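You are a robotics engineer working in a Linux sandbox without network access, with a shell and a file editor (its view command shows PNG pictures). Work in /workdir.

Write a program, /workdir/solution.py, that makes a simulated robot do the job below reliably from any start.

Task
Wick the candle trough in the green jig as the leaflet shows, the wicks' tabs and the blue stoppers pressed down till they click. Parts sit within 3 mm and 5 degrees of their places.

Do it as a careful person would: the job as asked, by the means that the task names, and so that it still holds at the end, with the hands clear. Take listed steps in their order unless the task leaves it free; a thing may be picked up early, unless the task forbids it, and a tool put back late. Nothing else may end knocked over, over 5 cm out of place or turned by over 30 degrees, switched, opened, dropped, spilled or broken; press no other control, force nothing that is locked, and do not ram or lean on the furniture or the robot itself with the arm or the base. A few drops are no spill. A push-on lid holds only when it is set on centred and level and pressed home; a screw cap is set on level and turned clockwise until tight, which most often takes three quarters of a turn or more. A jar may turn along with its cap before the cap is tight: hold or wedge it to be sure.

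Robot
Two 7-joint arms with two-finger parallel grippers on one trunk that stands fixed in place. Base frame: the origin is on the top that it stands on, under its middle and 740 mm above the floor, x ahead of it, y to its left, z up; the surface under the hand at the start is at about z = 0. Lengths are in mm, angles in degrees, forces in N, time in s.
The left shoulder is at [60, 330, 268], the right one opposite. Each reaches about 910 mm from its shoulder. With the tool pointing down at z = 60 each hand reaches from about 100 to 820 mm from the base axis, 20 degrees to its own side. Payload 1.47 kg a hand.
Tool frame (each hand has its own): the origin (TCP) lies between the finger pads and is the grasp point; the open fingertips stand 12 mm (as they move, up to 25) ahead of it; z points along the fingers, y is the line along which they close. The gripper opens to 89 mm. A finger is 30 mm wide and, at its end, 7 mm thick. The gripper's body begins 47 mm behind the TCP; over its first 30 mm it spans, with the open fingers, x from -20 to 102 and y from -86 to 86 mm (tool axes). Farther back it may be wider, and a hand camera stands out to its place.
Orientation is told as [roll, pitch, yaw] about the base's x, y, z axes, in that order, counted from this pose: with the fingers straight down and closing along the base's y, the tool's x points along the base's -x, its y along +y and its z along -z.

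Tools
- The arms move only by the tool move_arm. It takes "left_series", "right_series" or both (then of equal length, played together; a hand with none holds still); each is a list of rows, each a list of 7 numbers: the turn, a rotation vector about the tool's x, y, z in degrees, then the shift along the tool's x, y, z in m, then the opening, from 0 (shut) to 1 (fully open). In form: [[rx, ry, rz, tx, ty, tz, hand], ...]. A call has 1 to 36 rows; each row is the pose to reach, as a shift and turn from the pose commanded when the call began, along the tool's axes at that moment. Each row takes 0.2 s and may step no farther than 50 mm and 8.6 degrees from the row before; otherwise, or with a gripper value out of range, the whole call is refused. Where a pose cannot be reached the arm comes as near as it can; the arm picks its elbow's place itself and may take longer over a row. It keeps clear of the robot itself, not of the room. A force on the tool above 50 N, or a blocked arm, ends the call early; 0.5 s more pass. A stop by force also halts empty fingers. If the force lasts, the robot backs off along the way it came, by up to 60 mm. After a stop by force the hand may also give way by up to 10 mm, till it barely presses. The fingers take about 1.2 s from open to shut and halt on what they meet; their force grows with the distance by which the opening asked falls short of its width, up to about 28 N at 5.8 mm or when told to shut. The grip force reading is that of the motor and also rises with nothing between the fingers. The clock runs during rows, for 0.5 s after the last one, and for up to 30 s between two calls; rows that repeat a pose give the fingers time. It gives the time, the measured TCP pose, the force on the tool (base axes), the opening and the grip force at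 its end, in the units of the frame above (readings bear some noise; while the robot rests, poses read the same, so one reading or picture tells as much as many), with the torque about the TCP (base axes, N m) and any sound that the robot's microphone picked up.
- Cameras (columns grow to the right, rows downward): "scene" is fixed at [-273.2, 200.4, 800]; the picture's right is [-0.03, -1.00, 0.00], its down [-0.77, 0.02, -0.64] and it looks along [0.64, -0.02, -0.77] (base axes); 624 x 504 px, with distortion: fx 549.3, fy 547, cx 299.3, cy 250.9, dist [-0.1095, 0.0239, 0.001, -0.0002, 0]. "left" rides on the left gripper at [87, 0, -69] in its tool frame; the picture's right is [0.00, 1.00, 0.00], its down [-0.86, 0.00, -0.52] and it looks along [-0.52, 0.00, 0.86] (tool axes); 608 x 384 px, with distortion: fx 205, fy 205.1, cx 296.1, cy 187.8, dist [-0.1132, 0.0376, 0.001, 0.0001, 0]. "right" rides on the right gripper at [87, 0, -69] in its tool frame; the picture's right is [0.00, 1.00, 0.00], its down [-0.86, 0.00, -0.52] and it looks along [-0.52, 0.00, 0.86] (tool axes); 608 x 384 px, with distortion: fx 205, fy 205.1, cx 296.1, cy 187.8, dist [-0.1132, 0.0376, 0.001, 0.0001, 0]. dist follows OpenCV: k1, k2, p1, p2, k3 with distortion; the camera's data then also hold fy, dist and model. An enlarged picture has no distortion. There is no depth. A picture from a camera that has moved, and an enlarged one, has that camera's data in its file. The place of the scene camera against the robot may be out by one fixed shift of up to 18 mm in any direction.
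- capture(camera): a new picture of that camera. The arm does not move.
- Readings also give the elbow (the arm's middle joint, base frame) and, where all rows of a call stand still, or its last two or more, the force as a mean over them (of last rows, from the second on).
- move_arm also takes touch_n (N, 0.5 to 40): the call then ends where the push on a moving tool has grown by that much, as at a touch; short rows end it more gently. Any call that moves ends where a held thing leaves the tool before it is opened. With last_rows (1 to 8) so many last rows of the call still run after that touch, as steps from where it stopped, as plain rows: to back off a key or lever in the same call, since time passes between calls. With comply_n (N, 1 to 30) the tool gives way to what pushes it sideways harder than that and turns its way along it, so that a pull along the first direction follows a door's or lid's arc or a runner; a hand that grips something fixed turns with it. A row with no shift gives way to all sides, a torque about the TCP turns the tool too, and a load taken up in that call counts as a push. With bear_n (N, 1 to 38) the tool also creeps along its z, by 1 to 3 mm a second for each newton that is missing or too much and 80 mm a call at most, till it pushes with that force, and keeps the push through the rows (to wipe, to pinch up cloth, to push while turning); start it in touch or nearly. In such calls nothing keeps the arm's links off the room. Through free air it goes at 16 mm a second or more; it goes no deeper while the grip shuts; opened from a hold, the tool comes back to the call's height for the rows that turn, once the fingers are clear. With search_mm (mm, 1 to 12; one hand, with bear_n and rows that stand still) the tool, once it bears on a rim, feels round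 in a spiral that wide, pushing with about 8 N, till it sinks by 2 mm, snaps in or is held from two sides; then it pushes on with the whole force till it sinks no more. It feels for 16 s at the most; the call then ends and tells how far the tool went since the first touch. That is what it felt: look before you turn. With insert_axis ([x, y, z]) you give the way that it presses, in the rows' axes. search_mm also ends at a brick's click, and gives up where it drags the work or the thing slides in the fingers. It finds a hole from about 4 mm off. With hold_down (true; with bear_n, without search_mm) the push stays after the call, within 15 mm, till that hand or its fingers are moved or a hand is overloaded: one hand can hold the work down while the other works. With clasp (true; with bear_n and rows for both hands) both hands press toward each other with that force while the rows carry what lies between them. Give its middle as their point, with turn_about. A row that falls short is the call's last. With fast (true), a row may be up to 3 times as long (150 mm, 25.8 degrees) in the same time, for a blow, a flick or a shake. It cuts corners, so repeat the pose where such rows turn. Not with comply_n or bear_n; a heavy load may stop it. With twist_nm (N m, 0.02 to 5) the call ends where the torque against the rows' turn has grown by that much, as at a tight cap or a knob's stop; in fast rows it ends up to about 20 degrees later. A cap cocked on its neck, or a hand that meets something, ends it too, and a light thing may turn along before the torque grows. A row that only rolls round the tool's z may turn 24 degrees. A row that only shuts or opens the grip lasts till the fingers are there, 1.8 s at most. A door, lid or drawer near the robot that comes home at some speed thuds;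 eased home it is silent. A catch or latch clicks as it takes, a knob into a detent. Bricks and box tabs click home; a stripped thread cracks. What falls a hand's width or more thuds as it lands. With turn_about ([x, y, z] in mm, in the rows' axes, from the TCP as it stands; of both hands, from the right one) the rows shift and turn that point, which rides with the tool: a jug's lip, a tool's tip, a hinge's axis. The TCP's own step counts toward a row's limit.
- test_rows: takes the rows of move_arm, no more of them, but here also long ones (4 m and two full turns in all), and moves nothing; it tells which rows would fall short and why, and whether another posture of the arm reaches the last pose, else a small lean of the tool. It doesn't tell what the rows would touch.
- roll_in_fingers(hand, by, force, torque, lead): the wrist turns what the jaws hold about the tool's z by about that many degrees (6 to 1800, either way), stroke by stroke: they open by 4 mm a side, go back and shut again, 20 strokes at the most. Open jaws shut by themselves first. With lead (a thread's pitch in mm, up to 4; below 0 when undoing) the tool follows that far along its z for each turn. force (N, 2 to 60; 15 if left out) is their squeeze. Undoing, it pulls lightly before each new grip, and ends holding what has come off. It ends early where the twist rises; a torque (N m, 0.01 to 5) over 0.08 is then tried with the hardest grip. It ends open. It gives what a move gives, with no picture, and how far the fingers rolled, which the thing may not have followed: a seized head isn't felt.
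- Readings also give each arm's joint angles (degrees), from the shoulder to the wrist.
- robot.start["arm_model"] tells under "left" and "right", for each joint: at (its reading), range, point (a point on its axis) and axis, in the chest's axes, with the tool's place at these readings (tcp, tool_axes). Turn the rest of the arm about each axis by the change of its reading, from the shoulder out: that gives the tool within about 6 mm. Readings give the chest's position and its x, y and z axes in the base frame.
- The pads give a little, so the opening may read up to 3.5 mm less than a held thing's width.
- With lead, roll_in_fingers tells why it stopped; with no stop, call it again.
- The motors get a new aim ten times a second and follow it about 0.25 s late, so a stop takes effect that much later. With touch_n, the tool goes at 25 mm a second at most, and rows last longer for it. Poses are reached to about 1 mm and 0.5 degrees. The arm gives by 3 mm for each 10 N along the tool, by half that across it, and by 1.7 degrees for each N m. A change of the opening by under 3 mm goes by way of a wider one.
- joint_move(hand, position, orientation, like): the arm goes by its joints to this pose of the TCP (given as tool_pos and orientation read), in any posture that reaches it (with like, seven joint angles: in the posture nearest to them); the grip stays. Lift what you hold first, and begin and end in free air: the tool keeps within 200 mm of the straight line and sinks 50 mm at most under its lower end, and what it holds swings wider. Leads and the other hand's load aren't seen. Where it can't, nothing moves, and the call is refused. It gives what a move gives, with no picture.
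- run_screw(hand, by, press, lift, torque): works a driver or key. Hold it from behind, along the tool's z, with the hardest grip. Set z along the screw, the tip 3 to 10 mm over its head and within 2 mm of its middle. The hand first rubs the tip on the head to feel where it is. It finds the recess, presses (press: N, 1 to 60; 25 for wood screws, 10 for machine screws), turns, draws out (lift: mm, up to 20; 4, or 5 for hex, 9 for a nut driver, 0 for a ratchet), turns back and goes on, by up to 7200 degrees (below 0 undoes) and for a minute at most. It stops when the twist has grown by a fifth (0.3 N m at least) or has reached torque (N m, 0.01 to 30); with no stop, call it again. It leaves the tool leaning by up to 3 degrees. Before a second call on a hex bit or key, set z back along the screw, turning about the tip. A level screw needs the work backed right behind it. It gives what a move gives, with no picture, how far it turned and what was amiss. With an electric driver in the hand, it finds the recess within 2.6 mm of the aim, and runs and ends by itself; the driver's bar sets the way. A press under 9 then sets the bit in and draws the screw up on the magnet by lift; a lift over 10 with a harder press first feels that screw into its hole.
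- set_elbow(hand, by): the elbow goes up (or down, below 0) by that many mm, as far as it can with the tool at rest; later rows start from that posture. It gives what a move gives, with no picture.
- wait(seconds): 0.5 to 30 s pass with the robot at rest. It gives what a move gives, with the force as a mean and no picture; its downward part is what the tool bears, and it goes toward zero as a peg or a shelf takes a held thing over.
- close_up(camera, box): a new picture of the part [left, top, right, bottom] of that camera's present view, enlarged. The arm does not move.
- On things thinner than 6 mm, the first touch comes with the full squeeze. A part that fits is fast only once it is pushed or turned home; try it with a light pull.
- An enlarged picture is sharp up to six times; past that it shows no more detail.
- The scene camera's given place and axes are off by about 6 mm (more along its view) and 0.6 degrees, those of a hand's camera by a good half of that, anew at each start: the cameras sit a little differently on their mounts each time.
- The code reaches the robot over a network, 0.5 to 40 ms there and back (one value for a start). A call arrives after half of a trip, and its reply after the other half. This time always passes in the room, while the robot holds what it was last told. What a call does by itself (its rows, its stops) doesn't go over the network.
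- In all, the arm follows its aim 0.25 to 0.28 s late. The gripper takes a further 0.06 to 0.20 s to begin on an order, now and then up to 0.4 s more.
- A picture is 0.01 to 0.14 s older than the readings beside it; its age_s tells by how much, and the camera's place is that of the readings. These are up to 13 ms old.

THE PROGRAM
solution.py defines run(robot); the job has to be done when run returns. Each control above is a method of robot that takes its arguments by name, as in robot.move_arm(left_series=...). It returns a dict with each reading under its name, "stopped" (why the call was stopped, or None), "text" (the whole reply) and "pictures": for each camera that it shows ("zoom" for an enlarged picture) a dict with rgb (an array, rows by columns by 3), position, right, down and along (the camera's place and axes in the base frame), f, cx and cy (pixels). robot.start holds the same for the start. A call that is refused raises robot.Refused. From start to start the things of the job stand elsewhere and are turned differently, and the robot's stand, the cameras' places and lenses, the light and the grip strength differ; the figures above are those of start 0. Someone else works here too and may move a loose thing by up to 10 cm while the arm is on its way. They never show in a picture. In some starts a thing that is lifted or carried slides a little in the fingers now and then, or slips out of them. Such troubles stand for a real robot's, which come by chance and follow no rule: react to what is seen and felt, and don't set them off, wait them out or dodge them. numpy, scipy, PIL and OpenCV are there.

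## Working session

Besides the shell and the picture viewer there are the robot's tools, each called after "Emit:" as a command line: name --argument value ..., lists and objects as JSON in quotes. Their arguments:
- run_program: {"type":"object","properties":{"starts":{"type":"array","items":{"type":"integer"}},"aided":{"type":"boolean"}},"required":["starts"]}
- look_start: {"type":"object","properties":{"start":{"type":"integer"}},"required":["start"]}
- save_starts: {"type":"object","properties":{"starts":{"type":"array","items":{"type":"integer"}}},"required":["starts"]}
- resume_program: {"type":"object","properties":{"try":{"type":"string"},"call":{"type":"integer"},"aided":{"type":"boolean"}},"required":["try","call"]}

Start 0 reads:
time_s: 0.0
left_tool_pos: [421.3, 328.2, 264.5]
left_orientation: [0.0, 0.0, 0.0]
left_force: [0.1, 0.5, 0.7]
left_moment: [0.01, -0.02, -0.02]
left_gripper_width: 88.8
left_grip_force: 0.0
left_joint angles: [60.5, -36.7, -48.4, 131.4, -27.3, 76.6, -154.8]
left_elbow: [21.0, 476.7, 524.8]
right_tool_pos: [388.1, -52.5, 282.5]
right_orientation: [0.0, 0.0, 0.0]
right_force: [-0.5, -0.4, 0.0]
right_moment: [-0.03, 0.02, 0.0]
right_gripper_width: 88.7
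right_grip_force: 0.1
right_joint angles: [36.2, -9.3, 3.7, 118.0, 0.6, 71.3, -140.3]
right_elbow: [61.8, -322.6, 570.9]
chest position: [0.2, -0.0, 267.9]
chest axes: [[1.0, 0.0, 0.0], [0.0, 1.0, 0.0], [0.0, 0.0, 1.0]]
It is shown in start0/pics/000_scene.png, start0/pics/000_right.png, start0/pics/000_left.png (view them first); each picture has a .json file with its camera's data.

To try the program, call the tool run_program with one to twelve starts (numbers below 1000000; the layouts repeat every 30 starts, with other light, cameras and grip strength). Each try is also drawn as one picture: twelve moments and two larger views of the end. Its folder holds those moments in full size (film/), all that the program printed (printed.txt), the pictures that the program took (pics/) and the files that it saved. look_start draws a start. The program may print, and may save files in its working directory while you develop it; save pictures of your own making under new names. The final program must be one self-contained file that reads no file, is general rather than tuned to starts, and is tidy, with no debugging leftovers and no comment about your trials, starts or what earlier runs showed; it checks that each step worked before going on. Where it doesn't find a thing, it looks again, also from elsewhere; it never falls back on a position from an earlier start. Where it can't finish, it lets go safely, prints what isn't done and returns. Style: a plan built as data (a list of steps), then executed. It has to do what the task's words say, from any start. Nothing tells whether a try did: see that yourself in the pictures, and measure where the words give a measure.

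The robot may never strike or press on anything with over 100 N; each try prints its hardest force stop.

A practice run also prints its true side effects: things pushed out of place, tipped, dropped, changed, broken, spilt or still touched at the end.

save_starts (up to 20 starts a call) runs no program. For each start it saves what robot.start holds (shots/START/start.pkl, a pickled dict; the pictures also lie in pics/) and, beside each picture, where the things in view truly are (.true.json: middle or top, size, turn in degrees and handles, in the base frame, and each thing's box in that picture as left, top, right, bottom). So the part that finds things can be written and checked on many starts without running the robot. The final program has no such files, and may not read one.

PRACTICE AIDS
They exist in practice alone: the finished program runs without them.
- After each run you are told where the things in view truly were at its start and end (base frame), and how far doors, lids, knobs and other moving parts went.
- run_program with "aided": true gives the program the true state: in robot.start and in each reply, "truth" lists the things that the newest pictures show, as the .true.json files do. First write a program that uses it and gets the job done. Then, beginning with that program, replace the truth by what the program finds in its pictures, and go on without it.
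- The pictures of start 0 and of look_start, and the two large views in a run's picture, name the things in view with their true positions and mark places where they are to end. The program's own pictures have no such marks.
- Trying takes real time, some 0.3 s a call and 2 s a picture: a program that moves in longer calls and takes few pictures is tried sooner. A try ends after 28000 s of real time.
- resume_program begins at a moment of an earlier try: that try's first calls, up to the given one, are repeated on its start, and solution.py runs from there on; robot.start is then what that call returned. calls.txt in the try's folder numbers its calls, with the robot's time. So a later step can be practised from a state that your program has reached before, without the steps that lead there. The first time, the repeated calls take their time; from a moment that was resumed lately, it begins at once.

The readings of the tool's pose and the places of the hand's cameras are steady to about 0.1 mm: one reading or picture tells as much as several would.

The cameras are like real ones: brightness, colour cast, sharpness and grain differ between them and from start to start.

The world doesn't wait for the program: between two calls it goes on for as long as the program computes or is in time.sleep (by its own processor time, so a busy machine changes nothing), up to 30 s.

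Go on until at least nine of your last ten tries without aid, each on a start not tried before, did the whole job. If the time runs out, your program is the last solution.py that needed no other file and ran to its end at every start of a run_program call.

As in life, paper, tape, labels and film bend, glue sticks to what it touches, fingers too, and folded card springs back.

```bash
cd /workdir; ls -laR . | head -50; cat start0/pics/*.json; nproc; free -g; python3 -c "import sys, numpy, scipy, cv2; print(sys.version, numpy.__version__, scipy.__version__, cv2.__version__)"
```

```text
.:
total 16
drwxr-xr-x  4 agent agent 4096 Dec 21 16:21 .
drwxr-xr-x 22 root  root  4096 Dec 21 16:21 ..
drwxr-xr-x  2 agent agent 4096 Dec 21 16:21 pics
drwxr-xr-x  3 agent agent 4096 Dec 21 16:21 start0

./pics:
total 8
drwxr-xr-x 2 agent agent 4096 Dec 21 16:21 .
drwxr-xr-x 4 agent agent 4096 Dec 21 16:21 ..

./start0:
total 12
drwxr-xr-x 3 agent agent 4096 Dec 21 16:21 .
drwxr-xr-x 4 agent agent 4096 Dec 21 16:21 ..
drwxr-xr-x 2 agent agent 4096 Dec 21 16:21 pics

./start0/pics:
total 1060
drwxr-xr-x 2 agent agent   4096 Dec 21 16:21 .
drwxr-xr-x 3 agent agent   4096 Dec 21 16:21 ..
-rw-r--r-- 1 agent agent    267 Jan  1  1970 000_left.json
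-rw-r--r-- 1 agent agent 298592 Jan  1  1970 000_left.png
-rw-r--r-- 1 agent agent    268 Jan  1  1970 000_right.json
-rw-r--r-- 1 agent agent 312275 Jan  1  1970 000_right.png
-rw-r--r-- 1 agent agent    275 Jan  1  1970 000_scene.json
-rw-r--r-- 1 agent agent 449496 Jan  1  1970 000_scene.png
{"position": [335.4, 328.1, 334.1], "right": [0.0011, 1.0, 0.0019], "down": [0.8554, -0.0019, 0.518], "along": [0.518, 0.0011, -0.8554], "f": 205.0, "cx": 296.1, "cy": 187.8, "fy": 205.1, "dist": [-0.1132, 0.0376, 0.001, 0.0001, 0], "model": "radial", "age_s": 0.049}{"position": [301.0, -51.4, 352.2], "right": [0.001, 1.0, 0.0017], "down": [0.8553, -0.0017, 0.5181], "along": [0.5181, 0.0009, -0.8553], "f": 205.0, "cx": 296.1, "cy": 187.8, "fy": 205.1, "dist": [-0.1132, 0.0376, 0.001, 0.0001, 0], "model": "radial", "age_s": 0.024}{"position": [-273.2, 200.4, 800.0], "right": [-0.0256, -0.9997, 0.0], "down": [-0.7705, 0.0197, -0.6371], "along": [0.6369, -0.0163, -0.7707], "f": 549.3, "cx": 299.3, "cy": 250.9, "fy": 547.0, "dist": [-0.1095, 0.0239, 0.001, -0.0002, 0], "model": "radial", "age_s": 0.038}2
               total        used        free      shared  buff/cache   available
Mem:               3           0           3           0           0           3
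Swap:              0           0           0
3.13.15 (main, Aug  5 2026, 12:25:43) [GCC 15.3.0] 2.3.5 1.16.1 4.12.0
```

View /workdir/start0/pics/000_scene.png

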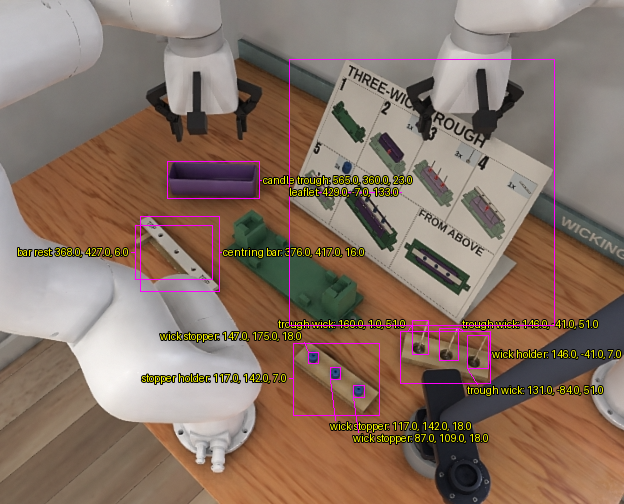

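View /workdir/start0/pics/000_right.png

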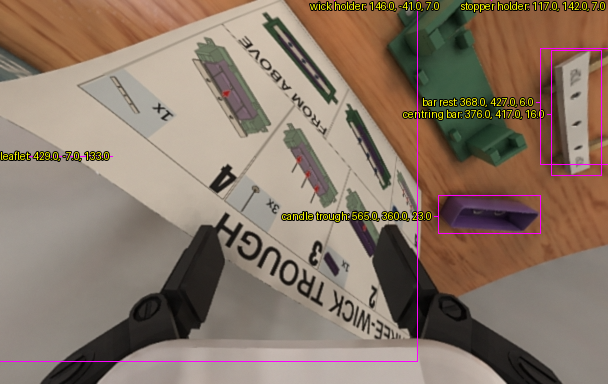

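View /workdir/start0/pics/000_left.png

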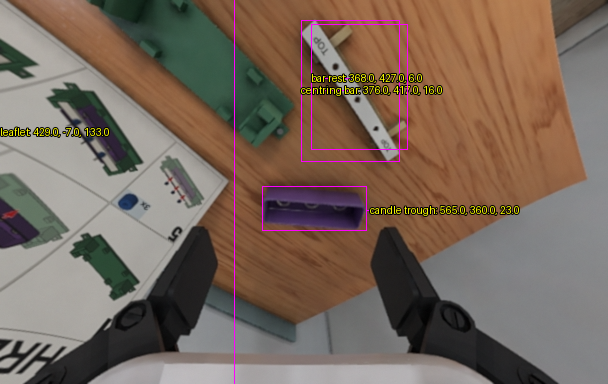

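Emit:
save_starts --starts '[0,1,2,3,4,5,6,7,8,9,10,11,12,13,14,15,16,17,18,19]'

```text
shots/0: start.pkl, pics/000_scene.true.json, pics/000_right.true.json, pics/000_left.true.json
shots/1: start.pkl, pics/000_scene.true.json, pics/000_right.true.json, pics/000_left.true.json
shots/2: start.pkl, pics/000_scene.true.json, pics/000_right.true.json, pics/000_left.true.json
shots/3: start.pkl, pics/000_scene.true.json, pics/000_right.true.json, pics/000_left.true.json
shots/4: start.pkl, pics/000_scene.true.json, pics/000_right.true.json, pics/000_left.true.json
shots/5: start.pkl, pics/000_scene.true.json, pics/000_right.true.json, pics/000_left.true.json
shots/6: start.pkl, pics/000_scene.true.json, pics/000_right.true.json, pics/000_left.true.json
shots/7: start.pkl, pics/000_scene.true.json, pics/000_right.true.json, pics/000_left.true.json
shots/8: start.pkl, pics/000_scene.true.json, pics/000_right.true.json, pics/000_left.true.json
shots/9: start.pkl, pics/000_scene.true.json, pics/000_right.true.json, pics/000_left.true.json
start 10: the simulator could not run this start; take another
shots/11: start.pkl, pics/000_scene.true.json, pics/000_right.true.json, pics/000_left.true.json
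shots/12: start.pkl, pics/000_scene.true.json, pics/000_right.true.json, pics/000_left.true.json
shots/13: start.pkl, pics/000_scene.true.json, pics/000_right.true.json, pics/000_left.true.json
shots/14: start.pkl, pics/000_scene.true.json, pics/000_right.true.json, pics/000_left.true.json
shots/15: start.pkl, pics/000_scene.true.json, pics/000_right.true.json, pics/000_left.true.json
shots/16: start.pkl, pics/000_scene.true.json, pics/000_right.true.json, pics/000_left.true.json
shots/17: start.pkl, pics/000_scene.true.json, pics/000_right.true.json, pics/000_left.true.json
shots/18: start.pkl, pics/000_scene.true.json, pics/000_right.true.json, pics/000_left.true.json
shots/19: start.pkl, pics/000_scene.true.json, pics/000_right.true.json, pics/000_left.true.json
```

```bash
cd /workdir; cat > solution.py <<'EOF'
import numpy as np, pickle
def run(robot):
    s = robot.start
    print({k:(v if k not in('pictures',) else list(v)) for k,v in s.items()})
    print([m for m in dir(robot) if not m.startswith('_')])
    for box in ([290,55,560,325],[300,60,420,180],[350,90,470,210],[420,130,550,260],[290,140,410,260],[380,190,510,320],[220,200,380,340],[280,320,400,420],[390,310,500,400],[130,200,240,300],[155,140,275,220]):
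        r = robot.close_up(camera='scene', box=box)
        print(r['text'])
EOF
```

```text
(no output)
```

Emit:
run_program --starts '[0]' --aided true

```text
start 0: the program ran to its end; ended at 0 s after 11 calls; force stops 0; side effects: none; picture: runs/002_start0/film.png
truly, at the start (base frame, mm): candle trough middle [565.0, 360.0, 23.0], turned -95.0 degrees; centring bar middle [376.0, 417.0, 16.0], turned -140.0 degrees; trough wick middle [160.0, 1.0, 51.0], turned -109.0 degrees; wick stopper middle [147.0, 175.0, 18.0], turned -130.0 degrees; trough wick middle [146.0, -41.0, 51.0], turned -109.0 degrees; wick stopper middle [117.0, 142.0, 18.0], turned -130.0 degrees; trough wick middle [131.0, -84.0, 51.0], turned -109.0 degrees; wick stopper middle [87.0, 109.0, 18.0], turned -130.0 degrees; leaflet middle [429.0, -7.0, 133.0], turned -138.0 degrees; bar rest middle [368.0, 427.0, 6.0], turned -140.0 degrees; wick holder middle [146.0, -41.0, 7.0], turned -109.0 degrees; stopper holder middle [117.0, 142.0, 7.0], turned -132.0 degrees
truly, at the end (base frame, mm): candle trough middle [565.0, 360.0, 23.0], turned -95.0 degrees; centring bar middle [376.0, 417.0, 16.0], turned -140.0 degrees; trough wick middle [160.0, 1.0, 51.0], turned -109.0 degrees; wick stopper middle [147.0, 175.0, 18.0], turned -130.0 degrees; trough wick middle [146.0, -41.0, 51.0], turned -109.0 degrees; wick stopper middle [117.0, 142.0, 18.0], turned -130.0 degrees; trough wick middle [131.0, -84.0, 51.0], turned -109.0 degrees; wick stopper middle [87.0, 109.0, 18.0], turned -130.0 degrees; leaflet middle [429.0, -7.0, 133.0], turned -138.0 degrees; bar rest middle [368.0, 427.0, 6.0], turned -140.0 degrees; wick holder middle [146.0, -41.0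, 7.0], turned -109.0 degrees; stopper holder middle [117.0, 142.0, 7.0], turned -132.0 degrees
0, 193.0, 265.0], 'yaw': -138.0, 'tilt': 0, 'foot_top_z': [0.0, 265.0]}, {'name': 'bar rest', 'centre': [368.0, 427.0, 6.0], 'size': [172.0, 60.0, 12.0], 'yaw': -140.0, 'tilt': 0, 'foot_top_z': [0.0, 12.0]}, {'name': 'wick holder', 'centre': [146.0, -41.0, 7.0], 'size': [140.0, 48.0, 14.0], 'yaw': -109.0, 'tilt': 0, 'foot_top_z': [0.0, 14.0]}, {'name': 'stopper holder', 'centre': [117.0, 142.0, 7.0], 'size': [140.0, 40.0, 14.0], 'yaw': -132.0, 'tilt': 0, 'foot_top_z': [0.0, 14.0]}], 'pictures': ['scene', 'right', 'left'], 'arm_model': {'left': {'at': [60.45, -36.67, -48.36, 131.37, -27.31, 76.58, -154.76], 'range': [[-175.0, 175.0], [-116.0, 118.0], [-175.0, 175.0], [-3.0, 181.0], [-175.0, 175.0], [-95.0, 178.0], [-175.0, 175.0]], 'point': [[60.0, 330.0, 0.0], [60.0, 330.0, 0.0], [-26.3, 482.2, 235.0], [21.6, 477.2, 255.9], [352.6, 360.6, 243.3], [352.6, 360.6, 243.3], [421.3, 328.1, 146.3]], 'axis': [[0.0, 0.0, -1.0], [0.8699, 0.4931, 0.0], [0.2945, -0.5196, -0.802], [0.2824, 0.8491, -0.4464], [-0.8798, 0.4147, 0.2322], [0.4264, 0.9046, -0.0001], [0.0002, 0.0, 1.0]], 'slides': [False, False, False, False, False, False, False], 'tcp': [421.3, 328.1, -3.5], 'tool_axes': [[-1.0, 0.0, 0.0002], [0.0, 1.0, 0.0], [-0.0002, 0.0, -1.0]]}, 'right': {'at': [36.21, -9.32, 3.74, 117.99, 0.63, 71.32, -140.3], 'range': [[-175.0, 175.0], [-116.0, 118.0], [-175.0, 175.0], [-3.0, 181.0], [-175.0, 175.0], [-95.0, 178.0], [-175.0, 175.0]], 'point': [[60.0, -330.0, 0.0], [60.0, -330.0, 0.0], [21.7, -358.0, 289.2], [61.4, -324.7, 297.7], [329.6, -101.0, 261.4], [329.6, -101.0, 261.4], [388.1, -52.4, 164.4]], 'axis': [[0.0, 0.0, 1.0], [-0.5908, 0.8068, 0.0], [-0.1307, -0.0957, 0.9868], [-0.6414, 0.7671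, -0.0106], [0.7289, 0.6051, -0.3203], [-0.6388, 0.7694, -0.0001], [0.0, -0.0001, -1.0]], 'slides': [False, False, False, False, False, False, False], 'tcp': [388.1, -52.5, 14.6], 'tool_axes': [[-1.0, 0.0001, 0.0], [0.0001, 1.0, -0.0001], [0.0, -0.0001, -1.0]]}}}
['Refused', 'start']
1.79 times; it has an f, cx and cy of its own
4.05 times; it has an f, cx and cy of its own
4.06 times; it has an f, cx and cy of its own
3.74 times; it has an f, cx and cy of its own
4.14 times; it has an f, cx and cy of its own
3.79 times; it has an f, cx and cy of its own
3.56 times; it has an f, cx and cy of its own
4.90 times; it has an f, cx and cy of its own
5.38 times; it has an f, cx and cy of its own
4.95 times; it has an f, cx and cy of its own
5.12 times; it has an f, cx and cy of its own
```

```bash
cd /workdir; ls -R runs | head -60; cat runs/002_start0/printed.txt | head -c 5000; echo; cat runs/002_start0/calls.txt; cat shots/0/pics/000_scene.true.json
```

```text
runs:
002_start0

runs/002_start0:
calls.txt
film
film.png
pics
printed.txt
solution.py

runs/002_start0/film:
00_0s.png
01_0s.png
02_0s.png
03_0s.png
04_0s.png
05_0s.png
06_0s.png
07_0s.png
08_0s.png
09_0s.png
10_0s.png
11_0s.png

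runs/002_start0/pics:
000_left.json
000_left.png
000_right.json
000_right.png
000_scene.json
000_scene.png
001_zoom.json
001_zoom.png
002_zoom.json
002_zoom.png
003_zoom.json
003_zoom.png
004_zoom.json
004_zoom.png
005_zoom.json
005_zoom.png
006_zoom.json
006_zoom.png
007_zoom.json
007_zoom.png
008_zoom.json
008_zoom.png
009_zoom.json
009_zoom.png
010_zoom.json
010_zoom.png
011_zoom.json
011_zoom.png
{'stopped': None, 'text': 'time_s: 0.0\nleft_tool_pos: [421.3, 328.2, 264.5]\nleft_orientation: [0.0, 0.0, 0.0]\nleft_force: [0.1, 0.5, 0.7]\nleft_moment: [0.01, -0.02, -0.02]\nleft_gripper_width: 88.8\nleft_grip_force: 0.0\nleft_joint angles: [60.5, -36.7, -48.4, 131.4, -27.3, 76.6, -154.8]\nleft_elbow: [21.0, 476.7, 524.8]\nright_tool_pos: [388.1, -52.5, 282.5]\nright_orientation: [0.0, 0.0, 0.0]\nright_force: [-0.5, -0.4, 0.0]\nright_moment: [-0.03, 0.02, 0.0]\nright_gripper_width: 88.7\nright_grip_force: 0.1\nright_joint angles: [36.2, -9.3, 3.7, 118.0, 0.6, 71.3, -140.3]\nright_elbow: [61.8, -322.6, 570.9]\nchest position: [0.2, -0.0, 267.9]\nchest axes: [[1.0, 0.0, 0.0], [0.0, 1.0, 0.0], [0.0, 0.0, 1.0]]', 'time_s': 0.0, 'left_tool_pos': [421.3, 328.2, 264.5], 'left_orientation': [0.0, 0.0, 0.0], 'left_force': [0.1, 0.5, 0.7], 'left_moment': [0.01, -0.02, -0.02], 'left_gripper_width': 88.8, 'left_grip_force': 0.0, 'left_joint angles': [60.5, -36.7, -48.4, 131.4, -27.3, 76.6, -154.8], 'left_elbow': [21.0, 476.7, 524.8], 'right_tool_pos': [388.1, -52.5, 282.5], 'right_orientation': [0.0, 0.0, 0.0], 'right_force': [-0.5, -0.4, 0.0], 'right_moment': [-0.03, 0.02, 0.0], 'right_gripper_width': 88.7, 'right_grip_force': 0.1, 'right_joint angles': [36.2, -9.3, 3.7, 118.0, 0.6, 71.3, -140.3], 'right_elbow': [61.8, -322.6, 570.9], 'chest position': [0.2, -0.0, 267.9], 'chest axes':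 [[1.0, 0.0, 0.0], [0.0, 1.0, 0.0], [0.0, 0.0, 1.0]], 'truth': [{'name': 'candle trough', 'centre': [565.0, 360.0, 23.0], 'size': [180.0, 56.0, 46.0], 'yaw': -95.0, 'tilt': 0, 'foot_top_z': [0.0, 46.0]}, {'name': 'centring bar', 'centre': [376.0, 417.0, 16.0], 'size': [230.0, 22.0, 8.0], 'yaw': -140.0, 'tilt': 0, 'foot_top_z': [12.0, 20.0]}, {'name': 'trough wick', 'centre': [160.0, 1.0, 51.0], 'size': [19.0, 19.0, 90.0], 'yaw': -109.0, 'tilt': 0, 'foot_top_z': [6.0, 97.0]}, {'name': 'wick stopper', 'centre': [147.0, 175.0, 18.0], 'size': [15.0, 15.0, 18.0], 'yaw': -130.0, 'tilt': 0, 'foot_top_z': [9.0, 27.0]}, {'name': 'trough wick', 'centre': [146.0, -41.0, 51.0], 'size': [19.0, 19.0, 90.0], 'yaw': -109.0, 'tilt': 0, 'foot_top_z': [6.0, 97.0]}, {'name': 'wick stopper', 'centre': [117.0, 142.0, 18.0], 'size': [15.0, 15.0, 18.0], 'yaw': -130.0, 'tilt': 0, 'foot_top_z': [9.0, 27.0]}, {'name': 'trough wick', 'centre': [131.0, -84.0, 51.0], 'size': [19.0, 19.0, 90.0], 'yaw': -109.0, 'tilt': 0, 'foot_top_z': [6.0, 97.0]}, {'name': 'wick stopper', 'centre': [87.0, 109.0, 18.0], 'size': [15.0, 15.0, 18.0], 'yaw': -130.0, 'tilt': 0, 'foot_top_z': [9.0, 27.0]}, {'name': 'leaflet', 'centre': [429.0, -7.0, 133.0], 'size': [420.0, 193.0, 265.0], 'yaw': -138.0, 'tilt': 0, 'foot_top_z': [0.0, 265.0]}, {'name': 'bar rest', 'centre': [368.0, 427.0, 6.0], 'size': [172.0, 60.0, 12.0], 'yaw': -140.0, 'tilt': 0, 'foot_top_z': [0.0, 12.0]}, {'name': 'wick holder', 'centre': [146.0, -41.0, 7.0], 'size': [140.0, 48.0, 14.0], 'yaw': -109.0, 'tilt': 0, 'foot_top_z': [0.0, 14.0]}, {'name': 'stopper holder', 'centre': [117.0, 142.0, 7.0], 'size': [140.0, 40.0, 14.0], 'yaw': -132.0, 'tilt': 0, 'foot_top_z': [0.0, 14.0]}], 'pictures': ['scene', 'right', 'left'], 'arm_model': {'left': {'at': [60.45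, -36.67, -48.36, 131.37, -27.31, 76.58, -154.76], 'range': [[-175.0, 175.0], [-116.0, 118.0], [-175.0, 175.0], [-3.0, 181.0], [-175.0, 175.0], [-95.0, 178.0], [-175.0, 175.0]], 'point': [[60.0, 330.0, 0.0], [60.0, 330.0, 0.0], [-26.3, 482.2, 235.0], [21.6, 477.2, 255.9], [352.6, 360.6, 243.3], [352.6, 360.6, 243.3], [421.3, 328.1, 146.3]], 'axis': [[0.0, 0.0, -1.0], [0.8699, 0.4931, 0.0], [0.2945, -0.5196, -0.802], [0.2824, 0.8491, -0.4464], [-0.8798, 0.4147, 0.2322], [0.4264, 0.9046, -0.0001], [0.0002, 0.0, 1.0]], 'slides': [False, False, False, False, False, False, False], 'tcp': [421.3, 328.1, -3.5], 'tool_axes': [[-1.0, 0.0, 0.0002], [0.0, 1.0, 0.0], [-0.0002, 0.0, -1.0]]}, 'right': {'at': [36.21, -9.32, 3.74, 117.99, 0.63, 71.32, -140.3], 'range': [[-175.0, 175.0], [-116.0, 118.0], [-175.0, 175.0], [-3.0, 181.0], [-175.0, 175.0], [-95.0, 178.0], [-175.0, 175.0]], 'point': [[60.0, -330.0, 0.0], [60.0, -330.0, 0.0], [21.7, -358.0, 289.2], [61.4, -324.7, 297.7], [329.6, -101.0, 261.4], [329.6, -101.0, 261.4], [388.1, -52.4, 164.4]], 'axis': [[0.0, 0.0, 1.0], [-0.5908, 0.8068, 0.0], [-0.1307, -0.0957, 0.9868], [-0.6414, 0.7671, -0.0106], [0.7289, 0.6051, -0.3203], [-0.6388, 0.7694, -0.0001], [0.0, -0.0001, -1.0]], 'slides': [False, False, False, False, False, False, False], 'tcp': [388.1, -52.5, 14.6], 'tool_axes': [[-1.0, 0.0001, 0.0], [0.0001, 1.0, -0.0001], [0.0, -0.0001, -1.0]]}}}
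['Refused', 'start']
1.79 times; it has an f, cx and cy of its own
4.05 times; it has an f, cx and cy of its own
4.06 times; it has an f, cx and cy of its own
3.74 times; it has an f, cx and cy of its own
4.14 times; it has an f, cx and cy of its own
3.79 times; it has an f, cx and cy of its own
3.56 times; it has an f, cx and cy of its own
4.90 times; it has an f, cx and cy of its own
5
1 0.1 s close_up
2 0.1 s close_up
3 0.1 s close_up
4 0.1 s close_up
5 0.2 s close_up
6 0.2 s close_up
7 0.2 s close_up
8 0.2 s close_up
9 0.3 s close_up
10 0.3 s close_up
11 0.3 s close_up
{"time_s": 0.0, "things": [{"name": "candle trough", "centre": [565.0, 360.0, 23.0], "size": [180.0, 56.0, 46.0], "yaw": -95.0, "tilt": 0, "foot_top_z": [0.0, 46.0], "box": [167, 161, 259, 198]}, {"name": "centring bar", "centre": [376.0, 417.0, 16.0], "size": [230.0, 22.0, 8.0], "yaw": -140.0, "tilt": 0, "foot_top_z": [12.0, 20.0], "box": [140, 216, 219, 291]}, {"name": "trough wick", "centre": [160.0, 1.0, 51.0], "size": [19.0, 19.0, 90.0], "yaw": -109.0, "tilt": 0, "foot_top_z": [6.0, 97.0], "box": [412, 320, 428, 354]}, {"name": "wick stopper", "centre": [147.0, 175.0, 18.0], "size": [15.0, 15.0, 18.0], "yaw": -130.0, "tilt": 0, "foot_top_z": [9.0, 27.0], "box": [308, 352, 318, 363]}, {"name": "trough wick", "centre": [146.0, -41.0, 51.0], "size": [19.0, 19.0, 90.0], "yaw": -109.0, "tilt": 0, "foot_top_z": [6.0, 97.0], "box": [439, 328, 458, 360]}, {"name": "wick stopper", "centre": [117.0, 142.0, 18.0], "size": [15.0, 15.0, 18.0], "yaw": -130.0, "tilt": 0, "foot_top_z": [9.0, 27.0], "box": [330, 367, 340, 379]}, {"name": "trough wick", "centre": [131.0, -84.0, 51.0], "size": [19.0, 19.0, 90.0], "yaw": -109.0, "tilt": 0, "foot_top_z": [6.0, 97.0], "box": [467, 335, 488, 368]}, {"name": "wick stopper",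 "centre": [87.0, 109.0, 18.0], "size": [15.0, 15.0, 18.0], "yaw": -130.0, "tilt": 0, "foot_top_z": [9.0, 27.0], "box": [353, 385, 364, 397]}, {"name": "leaflet", "centre": [429.0, -7.0, 133.0], "size": [420.0, 193.0, 265.0], "yaw": -138.0, "tilt": 0, "foot_top_z": [0.0, 265.0], "box": [289, 59, 554, 325]}, {"name": "bar rest", "centre": [368.0, 427.0, 6.0], "size": [172.0, 60.0, 12.0], "yaw": -140.0, "tilt": 0, "foot_top_z": [0.0, 12.0], "box": [135, 225, 212, 279]}, {"name": "wick holder", "centre": [146.0, -41.0, 7.0], "size": [140.0, 48.0, 14.0], "yaw": -109.0, "tilt": 0, "foot_top_z": [0.0, 14.0], "box": [400, 331, 490, 383]}, {"name": "stopper holder", "centre": [117.0, 142.0, 7.0], "size": [140.0, 40.0, 14.0], "yaw": -132.0, "tilt": 0, "foot_top_z": [0.0, 14.0], "box": [293, 343, 379, 415]}]}
```

View /workdir/runs/002_start0/pics/001_zoom.png

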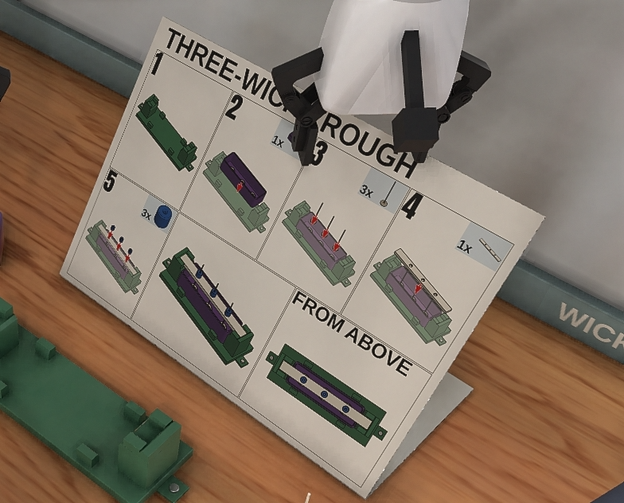

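```bash
cd /workdir; mkdir -p v; cat > mont.py <<'EOF'
import sys
from PIL import Image
def mont(files, out, cols=2, scale=1.0):
    ims=[Image.open(f).convert('RGB') for f in files]
    ims=[i.resize((int(i.width*scale),int(i.height*scale)),Image.LANCZOS) for i in ims]
    w=max(i.width for i in ims); h=max(i.height for i in ims)
    rows=(len(ims)+cols-1)//cols
    M=Image.new('RGB',(w*cols,h*rows))
    for k,i in enumerate(ims): M.paste(i,((k%cols)*w,(k//cols)*h))
    M.save(out)
if __name__=='__main__':
    mont(sys.argv[4:], sys.argv[1], int(sys.argv[2]), float(sys.argv[3]))
EOF
python3 mont.py v/a.png 3 1 runs/002_start0/pics/00[2-6]_zoom.png;  python3 mont.py v/b.png 3 1 runs/002_start0/pics/00[7-9]_zoom.png runs/002_start0/pics/01[01]_zoom.png
```

```text
(no output)
```

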